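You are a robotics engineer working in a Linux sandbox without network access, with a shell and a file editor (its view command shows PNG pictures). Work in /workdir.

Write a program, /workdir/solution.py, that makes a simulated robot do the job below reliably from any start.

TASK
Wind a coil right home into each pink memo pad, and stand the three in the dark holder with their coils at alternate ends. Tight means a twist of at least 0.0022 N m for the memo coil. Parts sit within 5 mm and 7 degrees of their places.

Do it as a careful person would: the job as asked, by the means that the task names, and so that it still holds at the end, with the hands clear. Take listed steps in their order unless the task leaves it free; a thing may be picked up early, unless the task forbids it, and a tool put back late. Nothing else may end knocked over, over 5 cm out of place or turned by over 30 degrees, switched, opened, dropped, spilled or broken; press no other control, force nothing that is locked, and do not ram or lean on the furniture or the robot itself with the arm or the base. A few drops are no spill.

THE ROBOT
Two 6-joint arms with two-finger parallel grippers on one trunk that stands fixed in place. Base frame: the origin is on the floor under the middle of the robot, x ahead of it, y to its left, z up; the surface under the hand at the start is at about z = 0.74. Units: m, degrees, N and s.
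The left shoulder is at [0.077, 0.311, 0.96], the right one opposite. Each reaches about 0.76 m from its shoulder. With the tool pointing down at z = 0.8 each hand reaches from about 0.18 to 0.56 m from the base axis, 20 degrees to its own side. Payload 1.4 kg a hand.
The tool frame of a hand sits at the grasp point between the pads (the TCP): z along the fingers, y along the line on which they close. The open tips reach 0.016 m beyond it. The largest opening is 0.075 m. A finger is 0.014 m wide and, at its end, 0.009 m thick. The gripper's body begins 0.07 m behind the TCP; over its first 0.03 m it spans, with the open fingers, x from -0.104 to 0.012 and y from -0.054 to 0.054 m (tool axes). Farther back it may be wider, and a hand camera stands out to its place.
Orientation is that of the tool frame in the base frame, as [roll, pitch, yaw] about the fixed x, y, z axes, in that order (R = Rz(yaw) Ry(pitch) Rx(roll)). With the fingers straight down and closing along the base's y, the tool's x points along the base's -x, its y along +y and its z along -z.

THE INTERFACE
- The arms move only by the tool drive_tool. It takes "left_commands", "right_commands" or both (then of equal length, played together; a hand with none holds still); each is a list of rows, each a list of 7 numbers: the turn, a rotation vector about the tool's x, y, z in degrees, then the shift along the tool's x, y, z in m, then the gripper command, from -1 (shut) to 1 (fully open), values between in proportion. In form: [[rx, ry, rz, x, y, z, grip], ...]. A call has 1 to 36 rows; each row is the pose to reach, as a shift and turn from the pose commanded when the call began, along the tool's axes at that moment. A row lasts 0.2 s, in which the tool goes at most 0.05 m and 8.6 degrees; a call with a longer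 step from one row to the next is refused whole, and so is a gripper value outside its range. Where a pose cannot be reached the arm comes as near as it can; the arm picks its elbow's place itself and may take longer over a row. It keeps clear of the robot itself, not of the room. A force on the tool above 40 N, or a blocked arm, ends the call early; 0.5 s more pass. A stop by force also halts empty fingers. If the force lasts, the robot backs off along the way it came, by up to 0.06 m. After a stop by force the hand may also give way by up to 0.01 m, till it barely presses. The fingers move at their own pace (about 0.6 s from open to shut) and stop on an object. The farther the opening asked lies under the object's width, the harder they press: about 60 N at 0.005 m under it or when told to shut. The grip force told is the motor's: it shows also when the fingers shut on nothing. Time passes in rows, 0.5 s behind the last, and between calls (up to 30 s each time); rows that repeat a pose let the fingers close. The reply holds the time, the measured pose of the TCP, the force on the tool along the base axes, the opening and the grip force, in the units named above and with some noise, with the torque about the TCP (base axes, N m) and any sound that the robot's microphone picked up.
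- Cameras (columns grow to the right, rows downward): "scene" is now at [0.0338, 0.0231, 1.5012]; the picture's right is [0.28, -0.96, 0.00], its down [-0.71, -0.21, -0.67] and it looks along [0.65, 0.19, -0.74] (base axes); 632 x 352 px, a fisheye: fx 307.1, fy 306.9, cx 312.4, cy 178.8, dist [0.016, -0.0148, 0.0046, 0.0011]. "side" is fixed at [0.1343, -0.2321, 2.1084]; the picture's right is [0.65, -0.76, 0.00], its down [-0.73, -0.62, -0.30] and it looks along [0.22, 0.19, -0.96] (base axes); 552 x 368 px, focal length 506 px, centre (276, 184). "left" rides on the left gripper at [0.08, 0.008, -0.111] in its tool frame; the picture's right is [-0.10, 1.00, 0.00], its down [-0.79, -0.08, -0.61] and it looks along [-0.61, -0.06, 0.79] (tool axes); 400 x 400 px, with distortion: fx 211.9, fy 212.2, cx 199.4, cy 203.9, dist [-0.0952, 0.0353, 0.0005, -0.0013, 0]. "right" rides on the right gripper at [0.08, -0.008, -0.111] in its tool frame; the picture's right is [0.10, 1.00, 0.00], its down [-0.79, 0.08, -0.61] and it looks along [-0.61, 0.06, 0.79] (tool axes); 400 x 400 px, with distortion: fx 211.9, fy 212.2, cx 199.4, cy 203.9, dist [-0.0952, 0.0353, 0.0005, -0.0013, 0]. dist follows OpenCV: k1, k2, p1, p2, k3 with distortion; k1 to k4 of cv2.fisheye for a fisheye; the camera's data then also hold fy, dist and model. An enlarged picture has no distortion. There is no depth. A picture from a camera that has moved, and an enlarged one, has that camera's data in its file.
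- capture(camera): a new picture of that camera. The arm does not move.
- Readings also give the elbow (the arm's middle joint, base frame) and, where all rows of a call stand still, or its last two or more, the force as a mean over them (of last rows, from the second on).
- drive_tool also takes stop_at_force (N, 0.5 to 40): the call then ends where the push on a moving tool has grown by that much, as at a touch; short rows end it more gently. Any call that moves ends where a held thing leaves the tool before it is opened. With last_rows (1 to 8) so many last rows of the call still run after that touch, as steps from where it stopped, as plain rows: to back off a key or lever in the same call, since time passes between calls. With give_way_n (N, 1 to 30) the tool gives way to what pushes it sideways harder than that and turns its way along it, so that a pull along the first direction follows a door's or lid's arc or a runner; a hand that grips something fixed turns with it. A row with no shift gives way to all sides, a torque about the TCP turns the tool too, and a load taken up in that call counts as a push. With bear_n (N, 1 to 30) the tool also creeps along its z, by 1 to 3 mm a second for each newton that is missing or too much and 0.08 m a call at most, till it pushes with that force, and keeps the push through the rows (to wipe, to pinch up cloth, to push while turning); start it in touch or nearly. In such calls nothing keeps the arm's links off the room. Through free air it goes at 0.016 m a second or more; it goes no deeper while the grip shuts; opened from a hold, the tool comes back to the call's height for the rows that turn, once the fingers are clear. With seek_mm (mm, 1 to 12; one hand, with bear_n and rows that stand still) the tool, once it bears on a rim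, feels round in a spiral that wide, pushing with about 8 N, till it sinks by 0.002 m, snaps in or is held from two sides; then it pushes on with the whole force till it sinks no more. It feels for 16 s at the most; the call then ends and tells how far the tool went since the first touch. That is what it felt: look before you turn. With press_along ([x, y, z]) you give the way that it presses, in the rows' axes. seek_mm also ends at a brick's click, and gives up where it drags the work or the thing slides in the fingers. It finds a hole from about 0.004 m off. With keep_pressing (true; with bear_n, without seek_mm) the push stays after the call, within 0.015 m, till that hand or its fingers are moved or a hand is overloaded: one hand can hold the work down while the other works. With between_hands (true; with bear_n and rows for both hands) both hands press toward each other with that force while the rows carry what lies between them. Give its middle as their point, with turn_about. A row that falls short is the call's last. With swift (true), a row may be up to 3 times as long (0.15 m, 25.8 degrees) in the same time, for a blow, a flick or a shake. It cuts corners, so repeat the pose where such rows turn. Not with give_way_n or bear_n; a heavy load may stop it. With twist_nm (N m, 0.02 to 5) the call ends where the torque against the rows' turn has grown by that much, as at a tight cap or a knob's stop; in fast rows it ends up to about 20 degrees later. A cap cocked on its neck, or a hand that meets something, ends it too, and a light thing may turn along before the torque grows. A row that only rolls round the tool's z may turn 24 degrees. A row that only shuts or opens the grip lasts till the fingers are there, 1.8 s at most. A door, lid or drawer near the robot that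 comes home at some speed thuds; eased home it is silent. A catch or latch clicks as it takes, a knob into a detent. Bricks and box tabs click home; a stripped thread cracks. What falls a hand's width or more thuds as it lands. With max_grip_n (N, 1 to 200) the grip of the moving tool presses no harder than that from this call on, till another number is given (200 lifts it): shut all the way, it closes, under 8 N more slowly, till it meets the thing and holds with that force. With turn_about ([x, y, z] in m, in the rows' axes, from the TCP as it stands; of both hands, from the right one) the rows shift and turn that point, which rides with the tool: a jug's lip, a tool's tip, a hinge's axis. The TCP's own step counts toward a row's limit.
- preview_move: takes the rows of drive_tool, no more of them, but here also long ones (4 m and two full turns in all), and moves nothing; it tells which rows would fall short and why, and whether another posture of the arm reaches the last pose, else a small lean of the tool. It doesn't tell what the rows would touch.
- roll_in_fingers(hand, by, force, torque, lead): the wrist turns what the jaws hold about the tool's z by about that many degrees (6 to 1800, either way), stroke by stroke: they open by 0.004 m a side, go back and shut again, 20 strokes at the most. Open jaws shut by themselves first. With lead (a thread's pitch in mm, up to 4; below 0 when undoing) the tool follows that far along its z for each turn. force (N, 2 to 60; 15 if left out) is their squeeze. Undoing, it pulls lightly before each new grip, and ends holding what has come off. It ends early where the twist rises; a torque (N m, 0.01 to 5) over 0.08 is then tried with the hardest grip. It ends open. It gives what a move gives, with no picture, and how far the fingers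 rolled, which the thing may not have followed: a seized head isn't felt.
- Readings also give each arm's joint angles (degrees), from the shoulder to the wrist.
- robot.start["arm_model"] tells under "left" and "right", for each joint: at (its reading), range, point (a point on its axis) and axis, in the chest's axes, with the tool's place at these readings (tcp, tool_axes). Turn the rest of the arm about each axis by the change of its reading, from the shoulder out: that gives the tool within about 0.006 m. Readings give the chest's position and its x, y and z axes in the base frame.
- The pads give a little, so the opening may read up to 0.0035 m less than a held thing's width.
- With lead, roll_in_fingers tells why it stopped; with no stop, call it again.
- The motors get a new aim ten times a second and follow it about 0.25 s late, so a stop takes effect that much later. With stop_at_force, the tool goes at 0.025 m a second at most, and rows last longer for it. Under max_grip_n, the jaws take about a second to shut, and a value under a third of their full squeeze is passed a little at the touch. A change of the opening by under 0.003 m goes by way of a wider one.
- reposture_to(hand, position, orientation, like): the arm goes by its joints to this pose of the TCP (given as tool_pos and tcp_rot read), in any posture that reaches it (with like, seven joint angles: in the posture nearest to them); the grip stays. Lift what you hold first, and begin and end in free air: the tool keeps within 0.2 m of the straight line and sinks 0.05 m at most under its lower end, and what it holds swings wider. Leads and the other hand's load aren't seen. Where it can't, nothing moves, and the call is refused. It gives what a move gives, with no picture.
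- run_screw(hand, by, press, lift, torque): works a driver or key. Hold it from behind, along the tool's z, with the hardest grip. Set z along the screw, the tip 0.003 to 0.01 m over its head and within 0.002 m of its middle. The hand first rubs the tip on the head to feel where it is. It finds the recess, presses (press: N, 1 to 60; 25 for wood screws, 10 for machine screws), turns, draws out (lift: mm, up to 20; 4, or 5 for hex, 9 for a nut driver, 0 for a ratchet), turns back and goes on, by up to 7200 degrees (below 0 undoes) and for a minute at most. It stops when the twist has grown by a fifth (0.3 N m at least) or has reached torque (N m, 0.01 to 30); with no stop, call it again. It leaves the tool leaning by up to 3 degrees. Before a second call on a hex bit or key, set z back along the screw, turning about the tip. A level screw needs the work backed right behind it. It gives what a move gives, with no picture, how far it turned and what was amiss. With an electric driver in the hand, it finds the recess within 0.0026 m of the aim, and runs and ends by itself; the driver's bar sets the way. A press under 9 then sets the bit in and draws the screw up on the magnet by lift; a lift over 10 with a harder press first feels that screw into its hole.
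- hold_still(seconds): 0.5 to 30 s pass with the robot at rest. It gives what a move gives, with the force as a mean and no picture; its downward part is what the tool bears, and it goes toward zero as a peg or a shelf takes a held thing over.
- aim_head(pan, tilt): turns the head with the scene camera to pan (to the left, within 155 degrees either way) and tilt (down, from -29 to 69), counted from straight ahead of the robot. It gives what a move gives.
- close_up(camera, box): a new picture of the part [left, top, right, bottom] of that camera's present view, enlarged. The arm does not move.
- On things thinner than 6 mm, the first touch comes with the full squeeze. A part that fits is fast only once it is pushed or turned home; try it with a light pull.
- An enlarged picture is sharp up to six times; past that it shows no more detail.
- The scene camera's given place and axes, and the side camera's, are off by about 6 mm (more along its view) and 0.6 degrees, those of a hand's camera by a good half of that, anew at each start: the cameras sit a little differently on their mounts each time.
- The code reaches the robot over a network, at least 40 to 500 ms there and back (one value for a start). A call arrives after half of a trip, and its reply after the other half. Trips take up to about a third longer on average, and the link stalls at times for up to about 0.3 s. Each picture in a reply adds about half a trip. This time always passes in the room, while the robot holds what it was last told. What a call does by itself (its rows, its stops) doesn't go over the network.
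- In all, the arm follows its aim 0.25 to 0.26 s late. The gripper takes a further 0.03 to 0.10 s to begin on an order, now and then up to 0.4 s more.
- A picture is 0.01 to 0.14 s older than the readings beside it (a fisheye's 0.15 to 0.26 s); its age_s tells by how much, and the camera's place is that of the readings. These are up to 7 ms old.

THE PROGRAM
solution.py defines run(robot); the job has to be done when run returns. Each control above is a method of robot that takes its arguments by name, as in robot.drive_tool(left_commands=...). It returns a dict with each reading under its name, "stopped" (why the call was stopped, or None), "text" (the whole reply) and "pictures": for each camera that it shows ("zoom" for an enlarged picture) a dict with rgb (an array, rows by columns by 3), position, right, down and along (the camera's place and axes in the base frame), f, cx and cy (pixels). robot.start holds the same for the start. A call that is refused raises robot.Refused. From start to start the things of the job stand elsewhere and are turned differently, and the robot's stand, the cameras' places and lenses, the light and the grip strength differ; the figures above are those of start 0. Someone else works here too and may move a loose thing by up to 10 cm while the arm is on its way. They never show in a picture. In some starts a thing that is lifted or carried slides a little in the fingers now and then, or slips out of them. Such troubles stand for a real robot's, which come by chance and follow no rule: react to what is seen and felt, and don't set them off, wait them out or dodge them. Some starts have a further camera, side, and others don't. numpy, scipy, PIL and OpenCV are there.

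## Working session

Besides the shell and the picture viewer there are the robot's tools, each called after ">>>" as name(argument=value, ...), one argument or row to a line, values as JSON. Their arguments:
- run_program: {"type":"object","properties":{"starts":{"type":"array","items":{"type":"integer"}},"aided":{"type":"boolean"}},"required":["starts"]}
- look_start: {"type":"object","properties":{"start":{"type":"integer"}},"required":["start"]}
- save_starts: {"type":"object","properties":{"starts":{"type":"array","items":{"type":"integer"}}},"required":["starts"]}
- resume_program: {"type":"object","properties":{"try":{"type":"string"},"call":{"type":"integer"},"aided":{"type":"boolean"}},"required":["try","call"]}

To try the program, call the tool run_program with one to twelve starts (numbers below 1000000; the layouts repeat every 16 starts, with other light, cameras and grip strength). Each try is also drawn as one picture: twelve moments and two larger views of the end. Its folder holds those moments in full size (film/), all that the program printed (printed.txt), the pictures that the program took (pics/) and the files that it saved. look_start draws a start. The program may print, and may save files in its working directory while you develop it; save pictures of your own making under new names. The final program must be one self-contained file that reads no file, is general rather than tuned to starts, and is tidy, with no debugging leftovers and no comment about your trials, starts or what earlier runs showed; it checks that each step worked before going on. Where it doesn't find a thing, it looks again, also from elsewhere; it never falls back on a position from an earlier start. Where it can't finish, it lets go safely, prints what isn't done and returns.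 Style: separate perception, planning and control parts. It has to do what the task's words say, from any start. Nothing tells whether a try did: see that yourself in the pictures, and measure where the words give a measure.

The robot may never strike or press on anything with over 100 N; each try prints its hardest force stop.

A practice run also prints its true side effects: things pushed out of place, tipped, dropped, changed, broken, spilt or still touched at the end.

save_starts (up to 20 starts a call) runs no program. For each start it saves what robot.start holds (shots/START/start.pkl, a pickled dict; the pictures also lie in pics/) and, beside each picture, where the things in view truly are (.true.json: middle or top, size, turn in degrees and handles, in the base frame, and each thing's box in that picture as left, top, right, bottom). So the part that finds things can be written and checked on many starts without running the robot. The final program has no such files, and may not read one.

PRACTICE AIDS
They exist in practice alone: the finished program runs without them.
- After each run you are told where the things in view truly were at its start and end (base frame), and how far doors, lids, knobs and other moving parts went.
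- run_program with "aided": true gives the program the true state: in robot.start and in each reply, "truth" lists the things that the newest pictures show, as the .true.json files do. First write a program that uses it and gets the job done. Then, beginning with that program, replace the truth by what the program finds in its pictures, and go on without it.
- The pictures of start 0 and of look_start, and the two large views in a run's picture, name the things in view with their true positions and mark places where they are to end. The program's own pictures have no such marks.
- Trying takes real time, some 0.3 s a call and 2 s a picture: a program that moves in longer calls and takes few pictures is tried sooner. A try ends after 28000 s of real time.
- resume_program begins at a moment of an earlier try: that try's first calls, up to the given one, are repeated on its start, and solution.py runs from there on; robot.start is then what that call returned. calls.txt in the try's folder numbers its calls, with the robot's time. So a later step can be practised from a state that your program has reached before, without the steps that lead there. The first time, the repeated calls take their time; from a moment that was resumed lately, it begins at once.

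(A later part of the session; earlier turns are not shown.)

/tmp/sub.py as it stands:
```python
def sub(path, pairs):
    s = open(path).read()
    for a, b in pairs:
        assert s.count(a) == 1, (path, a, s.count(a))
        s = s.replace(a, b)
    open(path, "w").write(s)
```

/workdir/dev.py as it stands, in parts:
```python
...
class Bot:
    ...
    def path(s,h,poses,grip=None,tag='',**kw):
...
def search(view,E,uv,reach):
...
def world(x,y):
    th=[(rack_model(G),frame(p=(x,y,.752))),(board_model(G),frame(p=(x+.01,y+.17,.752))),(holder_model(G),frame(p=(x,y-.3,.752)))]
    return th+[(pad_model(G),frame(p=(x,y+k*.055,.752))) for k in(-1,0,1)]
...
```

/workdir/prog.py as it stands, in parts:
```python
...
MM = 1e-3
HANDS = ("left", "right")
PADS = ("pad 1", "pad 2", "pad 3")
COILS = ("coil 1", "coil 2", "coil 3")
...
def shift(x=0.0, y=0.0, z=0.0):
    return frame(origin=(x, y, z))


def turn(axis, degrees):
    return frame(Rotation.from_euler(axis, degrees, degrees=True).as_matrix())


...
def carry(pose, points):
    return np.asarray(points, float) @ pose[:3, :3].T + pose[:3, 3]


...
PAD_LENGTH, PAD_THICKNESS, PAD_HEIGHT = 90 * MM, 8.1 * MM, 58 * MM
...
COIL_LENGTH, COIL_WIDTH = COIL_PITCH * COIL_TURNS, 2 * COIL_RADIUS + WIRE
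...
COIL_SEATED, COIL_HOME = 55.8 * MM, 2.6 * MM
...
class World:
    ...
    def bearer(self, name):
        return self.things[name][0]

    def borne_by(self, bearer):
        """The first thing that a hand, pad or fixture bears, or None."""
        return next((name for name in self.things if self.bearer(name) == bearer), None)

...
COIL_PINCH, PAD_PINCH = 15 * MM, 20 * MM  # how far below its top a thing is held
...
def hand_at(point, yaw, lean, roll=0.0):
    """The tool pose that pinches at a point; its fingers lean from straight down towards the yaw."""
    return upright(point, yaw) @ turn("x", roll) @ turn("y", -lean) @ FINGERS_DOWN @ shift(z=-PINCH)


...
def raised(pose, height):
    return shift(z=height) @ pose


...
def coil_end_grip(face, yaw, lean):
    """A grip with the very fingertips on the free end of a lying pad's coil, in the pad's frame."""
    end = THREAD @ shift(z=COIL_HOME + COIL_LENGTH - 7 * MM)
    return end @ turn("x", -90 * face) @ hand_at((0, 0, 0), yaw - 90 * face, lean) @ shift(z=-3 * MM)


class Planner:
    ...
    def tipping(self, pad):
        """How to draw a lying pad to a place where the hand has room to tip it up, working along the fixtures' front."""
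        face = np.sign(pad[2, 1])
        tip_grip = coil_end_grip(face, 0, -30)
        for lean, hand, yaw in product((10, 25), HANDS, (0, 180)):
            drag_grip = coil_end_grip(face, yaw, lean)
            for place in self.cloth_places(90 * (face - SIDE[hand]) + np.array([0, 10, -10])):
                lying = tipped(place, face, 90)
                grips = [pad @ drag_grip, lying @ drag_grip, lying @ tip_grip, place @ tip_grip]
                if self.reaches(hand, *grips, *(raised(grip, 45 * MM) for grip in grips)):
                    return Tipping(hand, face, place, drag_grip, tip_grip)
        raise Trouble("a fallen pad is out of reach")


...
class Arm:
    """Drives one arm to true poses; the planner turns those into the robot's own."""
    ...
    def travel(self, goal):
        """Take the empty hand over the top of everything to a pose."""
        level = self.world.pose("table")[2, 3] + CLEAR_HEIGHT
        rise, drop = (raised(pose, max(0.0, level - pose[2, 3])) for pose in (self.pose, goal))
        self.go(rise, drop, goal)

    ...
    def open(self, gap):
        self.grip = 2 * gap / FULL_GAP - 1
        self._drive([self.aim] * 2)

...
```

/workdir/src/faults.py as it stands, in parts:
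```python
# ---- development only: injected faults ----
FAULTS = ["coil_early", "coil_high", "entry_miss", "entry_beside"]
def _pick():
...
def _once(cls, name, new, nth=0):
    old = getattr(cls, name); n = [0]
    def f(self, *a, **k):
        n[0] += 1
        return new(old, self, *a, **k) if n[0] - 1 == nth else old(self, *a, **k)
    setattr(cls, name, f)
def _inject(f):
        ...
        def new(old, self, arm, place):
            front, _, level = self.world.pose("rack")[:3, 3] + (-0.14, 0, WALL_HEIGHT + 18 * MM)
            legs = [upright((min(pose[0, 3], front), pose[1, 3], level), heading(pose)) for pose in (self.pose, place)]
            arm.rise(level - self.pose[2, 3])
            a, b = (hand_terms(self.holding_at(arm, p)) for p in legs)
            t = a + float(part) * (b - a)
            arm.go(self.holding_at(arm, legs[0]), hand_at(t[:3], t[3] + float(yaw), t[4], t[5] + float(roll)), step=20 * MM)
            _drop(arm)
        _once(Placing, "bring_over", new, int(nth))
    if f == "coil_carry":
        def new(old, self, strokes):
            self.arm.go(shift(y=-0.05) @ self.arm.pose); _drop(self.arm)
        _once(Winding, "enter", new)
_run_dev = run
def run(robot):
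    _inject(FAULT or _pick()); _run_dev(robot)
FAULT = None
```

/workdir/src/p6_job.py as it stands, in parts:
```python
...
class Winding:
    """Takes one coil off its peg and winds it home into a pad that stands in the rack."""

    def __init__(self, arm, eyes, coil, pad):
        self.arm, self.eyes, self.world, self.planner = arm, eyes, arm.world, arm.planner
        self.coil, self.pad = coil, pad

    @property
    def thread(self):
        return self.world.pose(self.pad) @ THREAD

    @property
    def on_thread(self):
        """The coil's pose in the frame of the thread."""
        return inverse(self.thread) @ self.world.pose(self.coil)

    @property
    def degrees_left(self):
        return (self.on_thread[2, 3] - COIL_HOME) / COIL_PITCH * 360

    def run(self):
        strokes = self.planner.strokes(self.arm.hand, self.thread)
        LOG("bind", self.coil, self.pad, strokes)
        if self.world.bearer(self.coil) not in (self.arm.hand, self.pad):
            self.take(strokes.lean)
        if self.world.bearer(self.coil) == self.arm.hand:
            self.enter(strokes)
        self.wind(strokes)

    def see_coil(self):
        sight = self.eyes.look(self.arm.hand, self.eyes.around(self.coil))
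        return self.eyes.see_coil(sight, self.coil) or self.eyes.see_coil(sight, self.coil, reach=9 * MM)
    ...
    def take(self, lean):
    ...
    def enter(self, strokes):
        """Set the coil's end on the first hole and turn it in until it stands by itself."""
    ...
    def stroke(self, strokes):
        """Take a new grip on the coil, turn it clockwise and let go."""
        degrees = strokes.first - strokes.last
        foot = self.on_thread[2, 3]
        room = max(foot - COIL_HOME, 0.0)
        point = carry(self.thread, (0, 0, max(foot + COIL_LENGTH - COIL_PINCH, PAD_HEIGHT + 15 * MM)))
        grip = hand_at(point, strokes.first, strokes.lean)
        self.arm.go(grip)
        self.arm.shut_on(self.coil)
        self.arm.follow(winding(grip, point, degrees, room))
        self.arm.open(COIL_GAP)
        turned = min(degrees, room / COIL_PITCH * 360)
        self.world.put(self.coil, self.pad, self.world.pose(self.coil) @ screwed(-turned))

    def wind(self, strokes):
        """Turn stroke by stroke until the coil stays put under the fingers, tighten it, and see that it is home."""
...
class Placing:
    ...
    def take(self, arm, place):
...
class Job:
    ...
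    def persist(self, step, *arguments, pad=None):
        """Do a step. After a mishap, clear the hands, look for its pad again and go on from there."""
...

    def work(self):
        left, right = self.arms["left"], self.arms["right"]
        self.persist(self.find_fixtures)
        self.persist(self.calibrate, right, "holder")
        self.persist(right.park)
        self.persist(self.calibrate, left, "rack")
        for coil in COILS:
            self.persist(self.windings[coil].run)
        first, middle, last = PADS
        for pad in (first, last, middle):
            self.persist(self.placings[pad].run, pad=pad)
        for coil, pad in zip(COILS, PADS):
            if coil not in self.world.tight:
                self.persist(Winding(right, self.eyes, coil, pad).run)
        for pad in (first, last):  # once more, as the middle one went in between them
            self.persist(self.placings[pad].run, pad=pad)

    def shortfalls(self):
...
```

```bash
cd /workdir && cat > lg.sh <<'EOF'
#!/bin/bash
# lg.sh RUN from_pattern n
awk -v p="$2" '$0 ~ p {f=1} f' runs/$1/log.txt | grep -v "      fit\|capture {\|close_up {\|observe\|   plain\|   coil \[" | sed -E 's/ ?(pad|coil) \[0\.(51[0-9]|4[67][0-9]), -0\.(25|18)[0-9], 0\.7[89][12]\] y[-0-9.]+ t0 f0.75[24];?//g' | cut -c1-170 | head -$3
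EOF
chmod +x lg.sh; ./lg.sh 024_start36 "#50[2-9] capture" 150 | awk 'NR<=62'
```

```text
        truth   pad [0.388, 0.004, 0.75] y-103.0 t81 f0.74;  coil [0.409, 0.044, 0.753] y-121.0 t81 f0.737;
   search pad 2 [351.95   8.24 747.37] 75.06858062744142 False
        truth   pad [0.388, 0.004, 0.75] y-103.0 t81 f0.74;  coil [0.409, 0.044, 0.753] y-121.0 t81 f0.737;
   see pad 2 deg [-173.31   44.73  -13.43] mm [-0.44 -0.22 -4.49]
tipping right -1.0 [ 0.34 -0.1   0.74] 0.0 [  0.43   0.03   0.76 -13.98  18.58   0.44]
      drive right 2 deg [-0.12 -0.17  0.14] mm [-1.68  0.12  0.1 ] [-0.64  0.23 -0.04] 0.0281 
      drive right 23 deg [0.05 0.08 0.28] mm [-0.99 -2.38  0.99] [0.4 1.1 0. ] 0.0281 
        truth   pad [0.388, 0.004, 0.75] y-103.0 t81 f0.74;  coil [0.409, 0.044, 0.753] y-121.0 t81 f0.737;
   see pad 2 deg [-0.   -0.99 -0.32] mm [-1.91  0.15  3.03]
      drive right 9 deg [0.   0.36 0.  ] mm [-0.15  1.53  1.11] [-1.1 -2.3  0.7] 0.0281 
      drive right 2 deg [0.   0.36 0.  ] mm [-0.37  1.58  0.72] [-0.1 -0.3  0.4] 0.0281 
      drive right 2 deg [ 0.1   0.02 -0.03] mm [0.53 1.68 0.82] [0.17 0.25 1.1 ] 0.0136 
      drive right 28 deg [ 0.08  0.33 -0.36] mm [-0.19 -0.22 -0.95] [ 0.6 -0.9 -0.6] 0.0136 
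      drive right 2 deg [ 0.09  0.1  -0.31] mm [-1.77 -0.77 -0.61] [ 0.7  0.  -0.3] 0.0136 
      drive right 2 deg [ 0.19  0.01 -0.34] mm [-1.71 -0.07 -0.14] [-0.2 -0.6 -1.2] 0.0136 
      drive right 6 deg [ 0.09  0.1  -0.21] mm [-1.14 -0.31  0.31] [-0.63 -0.48  0.13] 0.0136 
      drive right 4 deg [ 0.09  0.1  -0.31] mm [-0.75 -0.02  0.42] [-0.36 -0.21  0.25] 0.0136 
      drive right 4 deg [ 0.19  0.01 -0.24] mm [-1.36  0.28  0.63] [-0.14 -0.1   0.18] 0.0136 
      drive right 4 deg [ 0.19  0.01 -0.24] mm [-1.06  0.27  0.04] [0.22 0.06 0.09] 0.0136 
      drive right 4 deg [ 0.19  0.01 -0.24] mm [-1.07  0.46 -0.04] [-0.43 -0.73 -0.03] 0.0136 
      drive right 4 deg [ 0.09  0.1  -0.21] mm [-0.98  0.25  0.97] [-1.04 -0.85  3.74] 0.0136 
      drive right 2 deg [ 0.09  0.1  -0.01] mm [-0.18  1.25  0.47] [-0.59 -0.62  0.77] 0.0278 
      drive right 9 deg [-0.1 -0.   0.1] mm [ 0.17  0.7  -1.65] [ 0.5 -0.3  0.2] 0.0278 
        truth   pad [0.354, -0.07, 0.746] y1.0 t90 f0.74;  coil [0.31, -0.059, 0.747] y1.0 t90 f0.738;
   see pad 2 deg [ 0.69  0.98 -0.14] mm [ 2.15 -2.2  -1.29]
      drive right 2 deg [-0.  -0.   0.2] mm [ 0.27  0.8  -1.45] [ 0.3  -0.14 -0.54] 0.0278 
      drive right 13 deg [ 4.14 -0.57  0.39] mm [ 0.66  1.14 78.81] [-0.9 -1.5  0.3] 0.0278 
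      drive right 4 deg [-0.55  0.47 -0.27] mm [-1.44 -0.96 -1.39] [0.5 0.3 0.5] 0.0278 
        truth   pad [0.354, -0.07, 0.746] y1.0 t90 f0.74;  coil [0.31, -0.059, 0.747] y1.0 t90 f0.738;
   see pad 2 deg [-1.4   1.14  0.55] mm [1.01 0.53 1.23]
      drive right 9 deg [-0.83  0.45 -0.41] mm [-1.29 -3.85  3.91] [-2.   0.3  4.1] 0.0277 
      drive right 2 deg [-1.81  0.46 -0.1 ] mm [-2.4  -6.3   6.59] [0.1 2.3 5.4] 0.0278 
      drive right 2 deg [-0.76  0.09 -0.03] mm [-0.95 -2.59  2.33] [-1.4 -0.5  5.6] 0.0277 
      drive right 2 deg [-1.45 -0.09  0.08] mm [-2.12 -4.58  4.55] [0.3 2.9 7.2] 0.0277 
      drive right 2 deg [-1.34 -0.71  0.31] mm [ 0.38 -4.58  4.25] [0.32 1.67 6.56] 0.0141 
      drive right 25 deg [ 0.61  0.27 -0.3 ] mm [-0.4   1.12 -8.56] [-0.7 -0.9 -0.4] 0.0133 
      drive right 3 deg [ 0.32  0.11 -0.07] mm [ 0.   -0.08 -0.96] [-0.4 -0.2 -1.3] 0.0133 
      drive right 2 deg [0.32 0.11 0.03] mm [ 0.13 -0.37 -1.5 ] [-0.9  0.1 -0.5] 0.0133 
      drive right 2 deg [ 0.34 -0.03  0.07] mm [ 0.66 -0.66 -1.34] [-0.5  0.2 -0.9] 0.0133 
      drive right 6 deg [ 0.45 -0.12  0.09] mm [0.61 0.23 1.23] [-0.02 -0.07  0.16] 0.0133 
      drive right 4 deg [ 0.44 -0.02 -0.03] mm [ 0.4  -0.28 -0.05] [-0.13 -0.33  0.25] 0.0133 
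      drive right 4 deg [ 0.45 -0.12 -0.01] mm [ 0.48 -0.28  0.47] [-0.44  0.04  0.  ] 0.0133 
      drive right 4 deg [ 0.45 -0.12  0.09] mm [0.17 0.31 0.7 ] [-0.04  0.    0.24] 0.0133 
      drive right 4 deg [ 0.44 -0.07  0.08] mm [-0.34  0.21  0.12] [-0.08 -0.32  0.18] 0.0133 
      drive right 4 deg [0.32 0.11 0.03] mm [-0.36 -0.29 -0.06] [-0.62  0.1   0.33] 0.0133 
      drive right 4 deg [ 0.44 -0.02 -0.03] mm [-0.37 -0.5  -0.24] [-0.53  0.11  0.19] 0.0133 
      drive right 4 deg [ 0.44 -0.02  0.07] mm [-0.48 -0.9   0.99] [-0.06  0.16  0.07] 0.0133 
      drive right 4 deg [ 0.46 -0.26  0.03] mm [ 0.31 -0.1   1.51] [-0.76 -0.05  1.3 ] 0.0133 
      drive right 4 deg [ 0.97 -0.3   0.25] mm [0.19 0.99 2.53] [-0.69 -0.27  2.38] 0.0133 
      drive right 4 deg [ 1.37 -0.29  0.56] mm [0.08 1.69 3.86] [-0.19 -0.2   2.99] 0.0133 
      drive right 2 deg [ 1.08 -0.42  0.38] mm [-0.22  1.49  3.06] [ 0.2  -0.12  0.95] 0.0284 
      drive right 10 deg [ 0.37 -0.55  0.04] mm [-1.15  0.14 -0.45] [ 0.8 -0.1  0. ] 0.0284 
        truth   pad [0.351, -0.09, 0.769] y4.0 t0 f0.74;  coil [0.307, -0.093, 0.78] y-66.0 t0 f0.742;
   see pad 2 deg [ 0.63 -0.51  3.92] mm [ 0.46  7.9  -0.54]
      drive right 18 deg [ 0.35 -0.69  0.38] mm [ 2.1   0.09 -5.7 ] [-0.31  0.39 -0.82] 0.0284 
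      drive right 2 deg [ 0.45  0.1  -0.02] mm [0.4  0.59 0.1 ] [-0.9  0.1 -0.2] 0.0284 
passing left [0.34 0.02 0.74] -80.0
      drive right 4 deg [ 0.45  0.2  -0.22] mm [-0.7  -0.01  0.9 ] [ 0.29 -0.22 -0.53] 0.0284 
take pad 2 left [ 0.    0.    0.04 -0.   10.    0.  ]
      drive left 2 deg [-0.17 -0.16  0.21] mm [-0.62  1.18 -0.63] [-0.2  -0.04  0.13] 0.0281 
      drive left 23 deg [-0.38 -0.02  0.06] mm [3.73 1.3  3.74] [-0.1  0.   0.2] 0.0281 
        truth   pad [0.351, -0.09, 0.769] y4.0 t0 f0.74;  coil [0.307, -0.093, 0.78] y-66.0 t0 f0.742;
```

```bash
cd /workdir && ./lg.sh 024_start36 "^bind coil 2 pad 2" 1000 | awk '/^bind coil 2/{n++} n>=2' | head -120 | cut -c1-150 | grep -v "^$" | head -100
```

```text
bind coil 2 pad 2 Strokes(lean=15, first=90, last=-80)
      drive right 2 deg [ 0.2   0.3  -0.06] mm [-1.2  -0.82  0.62] [0.   0.27 0.01] 0.0274 
        truth   pad [0.515, -0.22, 0.781] y-180.0 t0 f0.752;  coil [0.559, -0.219, 0.792] y110.0 t0 f0.754;
   see pad 2 deg [-0.14  0.03  0.01] mm [ 0.   -0.14  0.02]
   see coil 2 deg [-0.06 -0.41 50.  ] mm [0.79 0.04 0.56]
   coil on thread deg [-0.01  0.44 31.45] mm [-0.79 -0.05  3.16]
      drive right 14 deg [-0.49 -1.22 -0.73] mm [ 2.62 -4.79  7.07] [-1.4 -2.2  5.9] 0.0274 
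      drive right 2 deg [ 0.17 -3.03  0.03] mm [12.22 -1.99  8.17] [ 0.26 -1.06  5.61] 0.0 
      drive right 2 deg [-0.57 -0.88 -0.15] mm [ 3.5 -2.2  2.1] [-0.64 -0.28  0.52] 0.0281 
      drive right 9 deg [-0.37 -0.78  0.08] mm [-14.62   0.26  -8.19] [-1.7  1.4 -0.5] 0.0281 
      drive right 4 deg [ 0.11 -0.48 -0.14] mm [ 1.48 -0.64  2.81] [-0.8 -1.  -0.4] 0.0281 
bind coil 2 pad 2 Strokes(lean=15, first=90, last=-80)
      drive right 2 deg [ 0.11 -0.48 -0.14] mm [ 1.58 -0.64  2.81] [-1.72 -0.24 -0.27] 0.0281 
        truth   pad [0.519, -0.22, 0.781] y180.0 t0 f0.752;  coil [0.563, -0.221, 0.792] y109.0 t0 f0.754;
   see pad 2 deg [-0.    0.31 -0.55] mm [ 4.28 -0.79 -0.01]
   see coil 2 deg [ 0.28  0.37 -0.  ] mm [-0.64  0.07  0.15]
   coil on thread deg [-0.38  0.15 31.45] mm [-0.14 -0.11  3.3 ]
      drive right 3 deg [ 0.07 -0.07  0.12] mm [0.59 0.78 1.04] [2.6 0.1 0.8] 0.0281 
      drive right 2 deg [ 0.17 -0.26 -0.14] mm [1.49 1.28 3.04] [0.55 0.16 0.82] 0.0139 
      drive right 24 deg [ 0.39 -0.02  0.37] mm [0.87 1.1  2.41] [-1.7  0.8  0.2] 0.0144 
      drive right 2 deg [0.08 0.03 0.05] mm [-0.43  1.    0.91] [0.53 0.2  0.11] 0.0283 
        truth   pad [0.521, -0.22, 0.781] y180.0 t0 f0.752;  coil [0.565, -0.22, 0.792] y110.0 t0 f0.754;
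   see pad 2 deg [-0.06 -0.12  0.41] mm [ 1.8   0.31 -0.  ]
   see coil 2 deg [-0.78  0.36 30.01] mm [ 0.02 -1.7  -0.8 ]
   coil on thread deg [ 0.48 -0.36 27.77] mm [-0.18  1.59  1.79]
   wind 34 -39 170
      drive right 24 deg [ 0.19 -0.32 -0.29] mm [1.08 1.12 2.51] [ 0.9 -0.2 -0.7] 0.0283 
      drive right 2 deg [ 0.19 -0.13 -0.34] mm [-0.12  1.22  1.71] [ 0.29 -0.1  -0.09] 0.0137 
      drive right 24 deg [-0.09  0.1   0.24] mm [ 0.47 -0.07  2.78] [-0.7  0.  -0.3] 0.0139 
      drive right 2 deg [-0.09  0.1  -0.06] mm [1.47 0.83 2.88] [-1.98 -0.73 -0.11] 0.0279 
        truth   pad [0.523, -0.22, 0.781] y179.0 t0 f0.752;  coil [0.567, -0.221, 0.792] y109.0 t0 f0.754;
   see pad 2 deg [-0.03  0.03 -0.73] mm [ 1.95 -0.34  0.01]
   see coil 2 deg [ 0.14  0.13 -0.  ] mm [-0.1   0.09 -0.07]
   coil on thread deg [ 0.31 -0.46 27.77] mm [-0.07  1.5   1.73]
   wind -39 -42 170
      drive right 24 deg [ 0.07  0.04 -0.21] mm [-0.26 -0.23  1.25] [1.5 0.2 0.4] 0.0279 
      drive right 2 deg [ 0.07 -0.06 -0.14] mm [ 0.94 -0.33  2.25] [-1.16  0.12 -0.06] 0.0137 
      drive right 24 deg [-0.09  0.    0.23] mm [-0.02  0.67  2.21] [-2.1 -0.4  0. ] 0.0137 
      drive right 2 deg [-0.09  0.    0.03] mm [0.98 0.57 3.11] [-2.05 -0.59 -0.09] 0.0277 
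      drive right 4 deg [ 0.03 -0.19 -0.15] mm [0.49 1.09 2.53] [-3.4 -0.9  0. ] 0.0277 
        truth   pad [0.524, -0.22, 0.781] y179.0 t0 f0.752;  coil [0.568, -0.221, 0.792] y109.0 t0 f0.754;
   see pad 2 deg [-0.11  0.07 -0.03] mm [ 1.32  0.98 -0.03]
   see coil 2 deg [-0.23 -0.2   0.01] mm [ 0.27 -0.58 -0.81]
   coil on thread deg [ 0.59 -0.31 27.77] mm [-0.35  2.07  0.92]
   home -81
take pad 1 right [ 0.    0.    0.04 -0.   10.    0.  ]
      drive right 2 deg [ 0.   0.  -0.1] mm [-0.41  0.79  2.93] [-0.09 -0.04 -0.23] 0.0225 
      drive right 14 deg [-0.13 -0.16 -0.26] mm [ 0.39 -0.15  3.37] [ 1.1 -0.1  0.1] 0.0225 
        truth   pad [0.524, -0.22, 0.781] y179.0 t0 f0.752;  coil [0.568, -0.221, 0.792] y109.0 t0 f0.754;
   see pad 1 deg [ 0.1   0.13 -0.11] mm [0.14 0.24 0.05]
take pad 3 right [ 0.    0.    0.04 -0.   10.    0.  ]
      drive right 2 deg [-0.13 -0.06 -0.26] mm [ 0.29 -0.15  3.17] [ 0.72 -0.07 -0.1 ] 0.0225 
      drive right 6 deg [-0.02 -0.16  0.22] mm [-0.38  2.91  3.37] [ 0.1 -0.5  1.1] 0.0225 
        truth   pad [0.524, -0.22, 0.781] y179.0 t0 f0.752;  coil [0.568, -0.221, 0.792] y109.0 t0 f0.754;
   see pad 3 deg [-0.03  0.02 -0.01] mm [ 0.07  0.2  -0.04]
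      drive left 4 deg [-0.3  -0.12  0.26] mm [-0.21  1.33 -0.61] [ 0.7  -0.03  0.28] 0.0223 
      drive right 16 deg [ 0.23 -0.21 -0.23] mm [-1.91  1.    3.2 ] [ 0.04 -0.55  0.15] 0.0225 
```

```bash
cd /workdir && python3 - <<'EOF'
import sys; sys.path.insert(0,'/tmp')
from sub import sub
sub('src/p4_planning.py', [
('''    return end @ turn("x", -90 * face) @ hand_at((0, 0, 0), yaw - 90 * face, lean) @ shift(z=-3 * MM)
''', '''    return end @ turn("x", -90 * face) @ hand_at((0, 0, (1.5 + abs(lean) / 6) * MM), yaw - 90 * face, lean)
'''),
('COIL_HOME + COIL_LENGTH - 7 * MM', 'COIL_HOME + COIL_LENGTH - 6 * MM'),
('coil_end_grip(face, 0, -30)', 'coil_end_grip(face, 0, -25)'),
('product((10, 25), HANDS, (0, 180))', 'product((10, 20), HANDS, (0, 180))'),
('''        """How to draw a lying pad to a place where the hand has room to tip it up, working along the fixtures' front."""''',
 '''        """How to draw a lying pad to a place where a hand has room to tip it up, along the fixtures' front."""'''),
])
sub('src/p6_job.py', [
('''        if self.world.bearer(self.coil) not in (self.arm.hand, self.pad):
            self.take(strokes.lean)
        if self.world.bearer(self.coil) == self.arm.hand:
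            self.enter(strokes)
        self.wind(strokes)
''', '''        if self.world.bearer(self.coil) not in (self.arm.hand, self.pad):
            self.take(strokes.lean)
        if self.world.bearer(self.coil) == self.arm.hand:
            self.enter(strokes)
        else:
            self.arm.travel(raised(hand_at(self.pinch_point, (strokes.first + strokes.last) / 2, strokes.lean), 30 * MM))
        self.wind(strokes)
'''),
('''    def run(self):
        strokes =''', '''    @property
    def pinch_point(self):
        """Where the coil is held for a stroke."""
        return carry(self.thread, (0, 0, max(self.on_thread[2, 3] + COIL_LENGTH - COIL_PINCH, PAD_HEIGHT + 15 * MM)))

    def run(self):
        strokes ='''),
('''        foot = self.on_thread[2, 3]
        room = max(foot - COIL_HOME, 0.0)
        point = carry(self.thread, (0, 0, max(foot + COIL_LENGTH - COIL_PINCH, PAD_HEIGHT + 15 * MM)))
        grip = hand_at(point, strokes.first, strokes.lean)
''', '''        point, room = self.pinch_point, max(self.on_thread[2, 3] - COIL_HOME, 0.0)
        grip = hand_at(point, strokes.first, strokes.lean)
'''),
('''        for pad in (first, last, middle):
            self.persist(self.placings[pad].run, pad=pad)
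        for coil, pad in zip(COILS, PADS):
            if coil not in self.world.tight:
                self.persist(Winding(right, self.eyes, coil, pad).run)
        for pad in (first, last):  # once more, as the middle one went in between them
            self.persist(self.placings[pad].run, pad=pad)
''', '''        for pad in (first, last, middle, first, last):  # the outer two again, as the middle one went in between
            self.persist(self.deliver, pad, pad=pad)
'''),
('''    def work(self):''', '''    def deliver(self, pad):
        """Stand a pad in the holder. If it fell over on the way, tighten its coil again there."""
        coil = self.world.borne_by(pad)
        self.placings[pad].run()
        if coil not in self.world.tight:
            Winding(self.arms["right"], self.eyes, coil, pad).run()
            self.placings[pad].run()

    def work(self):'''),
])
sub('src/faults.py', [
('FAULTS = ["coil_early", "coil_high", "entry_miss", "entry_beside"]',
 'FAULTS = ["tip 0 0.1 20 0", "tip 0 0.5 -20 0", "tip 0 0.9 20 0", "tip 1 0.2 -20 0", "tip 1 0.7 20 0", "tip 1 0.9 -25 30",\n          "tip 2 0.1 -20 0", "tip 2 0.5 20 0", "tip 2 0.8 -20 0", "tip 3 0.3 20 0", "tip 3 0.6 -20 0", "tip 3 0.95 -20 0"]'),
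('''        _once(Placing, "bring_over", new, int(nth))
''', '''        _once(Placing, "bring_over", new, int(nth))
        td = Arm.touch_down
        def touch_down(self, depth):
            if self.gap > 0.011: self.robot.close_up(camera="scene", box=[230, 150, 420, 340])
            td(self, depth)
            if self.gap > 0.011: self.robot.close_up(camera="scene", box=[230, 150, 420, 340])
        Arm.touch_down = touch_down
'''),
])
EOF
rm -f /tmp/fault_*; ./build.sh solution.py src/dev.py src/faults.py; ./build.sh prog.py src/dev.py; python3 -c "import prog"
```

```text
(no output)
```

>>> run_program(
  starts=[0,2,3,10,13,14,15,17,20,21,26,28],
  aided=true,
)

```text
start 0: the program ran to its end; ended at 1504 s after 633 calls; force stops 0; side effects: none; picture: runs/025_start0/film.png
truly, at the start (base frame, m): punched memo pad middle [0.515, -0.025, 0.781], turned 0.0 degrees; punched memo pad middle [0.515, 0.03, 0.781], turned 0.0 degrees; punched memo pad middle [0.515, 0.085, 0.781], turned 0.0 degrees; memo coil middle [0.475, 0.2, 0.79], turned -90.0 degrees; memo coil middle [0.525, 0.2, 0.79], turned -90.0 degrees; memo coil middle [0.575, 0.2, 0.79], turned -90.0 degrees
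truly, at the end (base frame, m): punched memo pad middle [0.514, -0.304, 0.781], turned 0.0 degrees; punched memo pad middle [0.517, -0.27, 0.781], turned -180.0 degrees; punched memo pad middle [0.513, -0.236, 0.781], turned 0.0 degrees; memo coil middle [0.47, -0.304, 0.792], turned -79.0 degrees; memo coil middle [0.561, -0.27, 0.792], turned 111.0 degrees; memo coil middle [0.469, -0.236, 0.792], turned -31.0 degrees
FAULT tip 2 0.5 20 0
Trying again: injected drop
Done: three bound pads stand in the holder.
real 1494 s

start 2: the program ran to its end; ended at 1501 s after 507 calls; force stops 0; side effects: none; picture: runs/025_start2/film.png
truly, at the start (base frame, m): punched memo pad middle [0.515, 0.025, 0.781], turned 0.0 degrees; punched memo pad middle [0.515, 0.08, 0.781], turned 0.0 degrees; punched memo pad middle [0.515, 0.135, 0.781], turned 0.0 degrees; memo coil middle [0.475, 0.25, 0.79], turned -90.0 degrees; memo coil middle [0.525, 0.25, 0.79], turned -90.0 degrees; memo coil middle [0.575, 0.25, 0.79], turned -90.0 degrees
truly, at the end (base frame, m): punched memo pad middle [0.515, -0.254, 0.781], turned 0.0 degrees; punched memo pad middle [0.308, 0.013, 0.746], turned -77.0 degrees; punched memo pad middle [0.513, -0.186, 0.781], turned 0.0 degrees; memo coil middle [0.471, -0.254, 0.792], turned -69.0 degrees; memo coil middle [0.287, 0.054, 0.747], turned -77.0 degrees; memo coil middle [0.469, -0.186, 0.792], turned -62.0 degrees
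FAULT tip 3 0.95 -20 0
Trying again: injected drop
Trying again: the left hand did not get to where it was sent
Trying again: the left hand did not get to where it was sent
Giving up: the left hand did not get to where it was sent
Not done: coil 2 is not wound home into pad 2; pad 2 does not stand in its place in the holder
real 1342 s

start 3: the program ran to its end; ended at 1735 s after 675 calls; force stops 0; side effects: none; picture: runs/025_start3/film.png
truly, at the start (base frame, m): punched memo pad middle [0.515, 0.075, 0.781], turned 0.0 degrees; punched memo pad middle [0.515, 0.13, 0.781], turned 0.0 degrees; punched memo pad middle [0.515, 0.185, 0.781], turned 0.0 degrees; memo coil middle [0.475, 0.3, 0.79], turned -90.0 degrees; memo coil middle [0.525, 0.3, 0.79], turned -90.0 degrees; memo coil middle [0.575, 0.3, 0.79], turned -90.0 degrees
truly, at the end (base frame, m): punched memo pad middle [0.514, -0.204, 0.781], turned 0.0 degrees; punched memo pad middle [0.517, -0.17, 0.781], turned 180.0 degrees; punched memo pad middle [0.512, -0.136, 0.781], turned -1.0 degrees; memo coil middle [0.47, -0.204, 0.792], turned -70.0 degrees; memo coil middle [0.561, -0.17, 0.793], turned 116.0 degrees; memo coil middle [0.468, -0.135, 0.792], turned -70.0 degrees
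FAULT tip 3 0.6 -20 0
Trying again: injected drop
Trying again: pad 3 was not found
Done: three bound pads stand in the holder.
real 1584 s

start 10: the program ran to its end; ended at 1620 s after 574 calls; force stops 0; side effects: none; picture: runs/025_start10/film.png
truly, at the start (base frame, m): punched memo pad middle [0.465, 0.125, 0.781], turned 0.0 degrees; punched memo pad middle [0.465, 0.18, 0.781], turned 0.0 degrees; punched memo pad middle [0.465, 0.235, 0.781], turned 0.0 degrees; memo coil middle [0.425, 0.35, 0.79], turned -90.0 degrees; memo coil middle [0.475, 0.35, 0.79], turned -90.0 degrees; memo coil middle [0.525, 0.35, 0.79], turned -90.0 degrees
truly, at the end (base frame, m): punched memo pad middle [0.464, -0.154, 0.781], turned 0.0 degrees; punched memo pad middle [0.465, -0.12, 0.781], turned -180.0 degrees; punched memo pad middle [0.464, -0.086, 0.781], turned 0.0 degrees; memo coil middle [0.42, -0.154, 0.792], turned -70.0 degrees; memo coil middle [0.509, -0.12, 0.792], turned 111.0 degrees; memo coil middle [0.42, -0.086, 0.792], turned -70.0 degrees
FAULT tip 3 0.3 20 0
Trying again: injected drop
Done: three bound pads stand in the holder.
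real 1518 s

start 13: the program ran to its end; ended at 1244 s after 477 calls; force stops 0; side effects: none; picture: runs/025_start13/film.png
truly, at the start (base frame, m): punched memo pad middle [0.465, 0.125, 0.781], turned 0.0 degrees; punched memo pad middle [0.465, 0.18, 0.781], turned 0.0 degrees; punched memo pad middle [0.465, 0.235, 0.781], turned 0.0 degrees; memo coil middle [0.425, 0.35, 0.79], turned -90.0 degrees; memo coil middle [0.475, 0.35, 0.79], turned -90.0 degrees; memo coil middle [0.525, 0.35, 0.79], turned -90.0 degrees
truly, at the end (base frame, m): punched memo pad middle [0.376, -0.065, 0.769], turned 38.0 degrees; punched memo pad middle [0.466, 0.18, 0.781], turned -1.0 degrees; punched memo pad middle [0.466, 0.235, 0.781], turned -1.0 degrees; memo coil middle [0.341, -0.093, 0.784], turned 120.0 degrees; memo coil middle [0.422, 0.181, 0.792], turned -71.0 degrees; memo coil middle [0.422, 0.236, 0.792], turned -71.0 degrees
FAULT tip 1 0.9 -25 30
Trying again: injected drop
Trying again: pad 1 is not between the fingers
Trying again: pad 1 is not between the fingers
Giving up: pad 1 is not between the fingers
Not done: coil 1 is not wound home into pad 1; pad 1 does not stand in its place in the holder; pad 2 does not stand in its place in the holder; pad 3 does not stand in its place in the holder
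real 1150 s

start 14: the program ran to its end; ended at 1293 s after 431 calls; force stops 0; side effects: none; picture: runs/025_start14/film.png
truly, at the start (base frame, m): punched memo pad middle [0.515, 0.075, 0.781], turned 0.0 degrees; punched memo pad middle [0.515, 0.13, 0.781], turned 0.0 degrees; punched memo pad middle [0.515, 0.185, 0.781], turned 0.0 degrees; memo coil middle [0.475, 0.3, 0.79], turned -90.0 degrees; memo coil middle [0.525, 0.3, 0.79], turned -90.0 degrees; memo coil middle [0.575, 0.3, 0.79], turned -90.0 degrees
truly, at the end (base frame, m): punched memo pad middle [0.319, -0.053, 0.746], turned -49.0 degrees; punched memo pad middle [0.513, 0.13, 0.781], turned -1.0 degrees; punched memo pad middle [0.477, 0.186, 0.781], turned -2.0 degrees; memo coil middle [0.282, -0.027, 0.747], turned -49.0 degrees; memo coil middle [0.469, 0.131, 0.792], turned -70.0 degrees; memo coil middle [0.433, 0.187, 0.792], turned -71.0 degrees
FAULT tip 1 0.2 -20 0
Trying again: coil 3 is not between the fingers
Trying again: injected drop
Trying again: the left hand did not get to where it was sent
Trying again: the left hand did not get to where it was sent
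Giving up: the left hand did not get to where it was sent
Not done: coil 1 is not wound home into pad 1; pad 1 does not stand in its place in the holder; pad 2 does not stand in its place in the holder; pad 3 does not stand in its place in the holder
real 1151 s

start 15: the program ran to its end; ended at 1306 s after 458 calls; force stops 0; side effects: none; picture: runs/025_start15/film.png
truly, at the start (base frame, m): punched memo pad middle [0.465, 0.125, 0.781], turned 0.0 degrees; punched memo pad middle [0.465, 0.18, 0.781], turned 0.0 degrees; punched memo pad middle [0.465, 0.235, 0.781], turned 0.0 degrees; memo coil middle [0.425, 0.35, 0.79], turned -90.0 degrees; memo coil middle [0.475, 0.35, 0.79], turned -90.0 degrees; memo coil middle [0.525, 0.35, 0.79], turned -90.0 degrees
truly, at the end (base frame, m): punched memo pad middle [0.464, -0.154, 0.781], turned 0.0 degrees; punched memo pad middle [0.461, 0.18, 0.781], turned -1.0 degrees; punched memo pad middle [0.285, 0.033, 0.746], turned -30.0 degrees; memo coil middle [0.42, -0.154, 0.792], turned -68.0 degrees; memo coil middle [0.417, 0.181, 0.792], turned -71.0 degrees; memo coil middle [0.241, 0.045, 0.747], turned -30.0 degrees
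FAULT tip 2 0.8 -20 0
Trying again: injected drop
Trying again: the left hand did not get to where it was sent
Trying again: the left hand did not get to where it was sent
Giving up: the left hand did not get to where it was sent
Not done: pad 2 does not stand in its place in the holder; coil 3 is not wound home into pad 3; pad 3 does not stand in its place in the holder
real 1255 s

start 17: the program ran to its end; ended at 1482 s after 620 calls; force stops 0; side effects: none; picture: runs/025_start17/film.png
truly, at the start (base frame, m): punched memo pad middle [0.515, -0.025, 0.781], turned 0.0 degrees; punched memo pad middle [0.515, 0.03, 0.781], turned 0.0 degrees; punched memo pad middle [0.515, 0.085, 0.781], turned 0.0 degrees; memo coil middle [0.475, 0.2, 0.79], turned -90.0 degrees; memo coil middle [0.525, 0.2, 0.79], turned -90.0 degrees; memo coil middle [0.575, 0.2, 0.79], turned -90.0 degrees; leaflet middle [0.74, -0.173, 0.873], turned -88.0 degrees
truly, at the end (base frame, m): punched memo pad middle [0.515, -0.304, 0.781], turned -1.0 degrees; punched memo pad middle [0.515, -0.27, 0.781], turned -180.0 degrees; punched memo pad middle [0.513, -0.236, 0.781], turned 0.0 degrees; memo coil middle [0.471, -0.304, 0.792], turned -80.0 degrees; memo coil middle [0.559, -0.27, 0.793], turned 116.0 degrees; memo coil middle [0.469, -0.237, 0.792], turned -69.0 degrees
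FAULT tip 0 0.1 20 0
Trying again: injected drop
Done: three bound pads stand in the holder.
real 1470 s

start 20: the program ran to its end; ended at 1163 s after 444 calls; force stops 0; side effects: none; picture: runs/025_start20/film.png
truly, at the start (base frame, m): punched memo pad middle [0.515, 0.025, 0.781], turned 0.0 degrees; punched memo pad middle [0.515, 0.08, 0.781], turned 0.0 degrees; punched memo pad middle [0.515, 0.135, 0.781], turned 0.0 degrees; memo coil middle [0.475, 0.25, 0.79], turned -90.0 degrees; memo coil middle [0.525, 0.25, 0.79], turned -90.0 degrees; memo coil middle [0.575, 0.25, 0.79], turned -90.0 degrees
truly, at the end (base frame, m): punched memo pad middle [0.514, -0.254, 0.781], turned 0.0 degrees; punched memo pad middle [0.507, 0.08, 0.781], turned 0.0 degrees; punched memo pad middle [0.321, -0.021, 0.746], turned -54.0 degrees; memo coil middle [0.47, -0.254, 0.792], turned -70.0 degrees; memo coil middle [0.463, 0.08, 0.792], turned -70.0 degrees; memo coil middle [0.286, 0.008, 0.747], turned -54.0 degrees
FAULT tip 2 0.1 -20 0
Trying again: injected drop
Giving up: the right hand did not get to where it was sent
Not done: pad 2 does not stand in its place in the holder; pad 3 does not stand in its place in the holder
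real 1124 s

start 21: the program ran to its end; ended at 1071 s after 417 calls; force stops 1, the hardest at 42 N; side effects: none; picture: runs/025_start21/film.png
truly, at the start (base frame, m): punched memo pad middle [0.515, 0.025, 0.781], turned 0.0 degrees; punched memo pad middle [0.515, 0.08, 0.781], turned 0.0 degrees; punched memo pad middle [0.515, 0.135, 0.781], turned 0.0 degrees; memo coil middle [0.475, 0.25, 0.79], turned -90.0 degrees; memo coil middle [0.525, 0.25, 0.79], turned -90.0 degrees; memo coil middle [0.575, 0.25, 0.79], turned -90.0 degrees
truly, at the end (base frame, m): punched memo pad middle [0.349, 0.104, 0.746], turned -103.0 degrees; punched memo pad middle [0.512, 0.08, 0.781], turned 0.0 degrees; punched memo pad middle [0.516, 0.134, 0.781], turned 0.0 degrees; memo coil middle [0.37, 0.145, 0.747], turned -103.0 degrees; memo coil middle [0.468, 0.08, 0.795], turned 38.0 degrees; memo coil middle [0.472, 0.134, 0.794], turned -7.0 degrees
FAULT tip 0 0.9 20 0
Trying again: injected drop
Trying again: the left arm was stopped: stopped in row 14 (left hand): the force on the tool passed its limit at 42 N (the readings are from after the stop); the commanded pose is now the measured one
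Trying again: the left hand did not get to where it was sent
Giving up: the left hand did not get to where it was sent
Not done: coil 1 is not wound home into pad 1; pad 1 does not stand in its place in the holder; pad 2 does not stand in its place in the holder; pad 3 does not stand in its place in the holder
real 981 s

start 26: the program ran to its end; ended at 1064 s after 381 calls; force stops 0; side effects: none; picture: runs/025_start26/film.png
truly, at the start (base frame, m): punched memo pad middle [0.465, 0.125, 0.781], turned 0.0 degrees; punched memo pad middle [0.465, 0.18, 0.781], turned 0.0 degrees; punched memo pad middle [0.465, 0.235, 0.781], turned 0.0 degrees; memo coil middle [0.425, 0.35, 0.79], turned -90.0 degrees; memo coil middle [0.475, 0.35, 0.79], turned -90.0 degrees; memo coil middle [0.525, 0.35, 0.79], turned -90.0 degrees
truly, at the end (base frame, m): punched memo pad middle [0.292, 0.038, 0.746], turned -33.0 degrees; punched memo pad middle [0.448, 0.18, 0.781], turned -1.0 degrees; punched memo pad middle [0.456, 0.235, 0.781], turned -1.0 degrees; memo coil middle [0.249, 0.053, 0.747], turned -33.0 degrees; memo coil middle [0.404, 0.181, 0.792], turned -70.0 degrees; memo coil middle [0.412, 0.236, 0.792], turned -70.0 degrees
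FAULT tip 0 0.5 -20 0
Trying again: injected drop
Trying again: the left hand did not get to where it was sent
Trying again: the left hand did not get to where it was sent
Giving up: the left hand did not get to where it was sent
Not done: coil 1 is not wound home into pad 1; pad 1 does not stand in its place in the holder; pad 2 does not stand in its place in the holder; pad 3 does not stand in its place in the holder
real 896 s

start 28: the program ran to its end; ended at 1662 s after 651 calls; force stops 0; side effects: none; picture: runs/025_start28/film.png
truly, at the start (base frame, m): punched memo pad middle [0.515, -0.025, 0.781], turned 0.0 degrees; punched memo pad middle [0.515, 0.03, 0.781], turned 0.0 degrees; punched memo pad middle [0.515, 0.085, 0.781], turned 0.0 degrees; memo coil middle [0.475, 0.2, 0.79], turned -90.0 degrees; memo coil middle [0.525, 0.2, 0.79], turned -90.0 degrees; memo coil middle [0.575, 0.2, 0.79], turned -90.0 degrees
truly, at the end (base frame, m): punched memo pad middle [0.514, -0.304, 0.781], turned 0.0 degrees; punched memo pad middle [0.516, -0.27, 0.781], turned -180.0 degrees; punched memo pad middle [0.512, -0.236, 0.781], turned -1.0 degrees; memo coil middle [0.47, -0.304, 0.792], turned -79.0 degrees; memo coil middle [0.56, -0.27, 0.795], turned -140.0 degrees; memo coil middle [0.468, -0.235, 0.792], turned -70.0 degrees
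FAULT tip 1 0.7 20 0
Trying again: injected drop
Done: three bound pads stand in the holder.
real 1498 s
```

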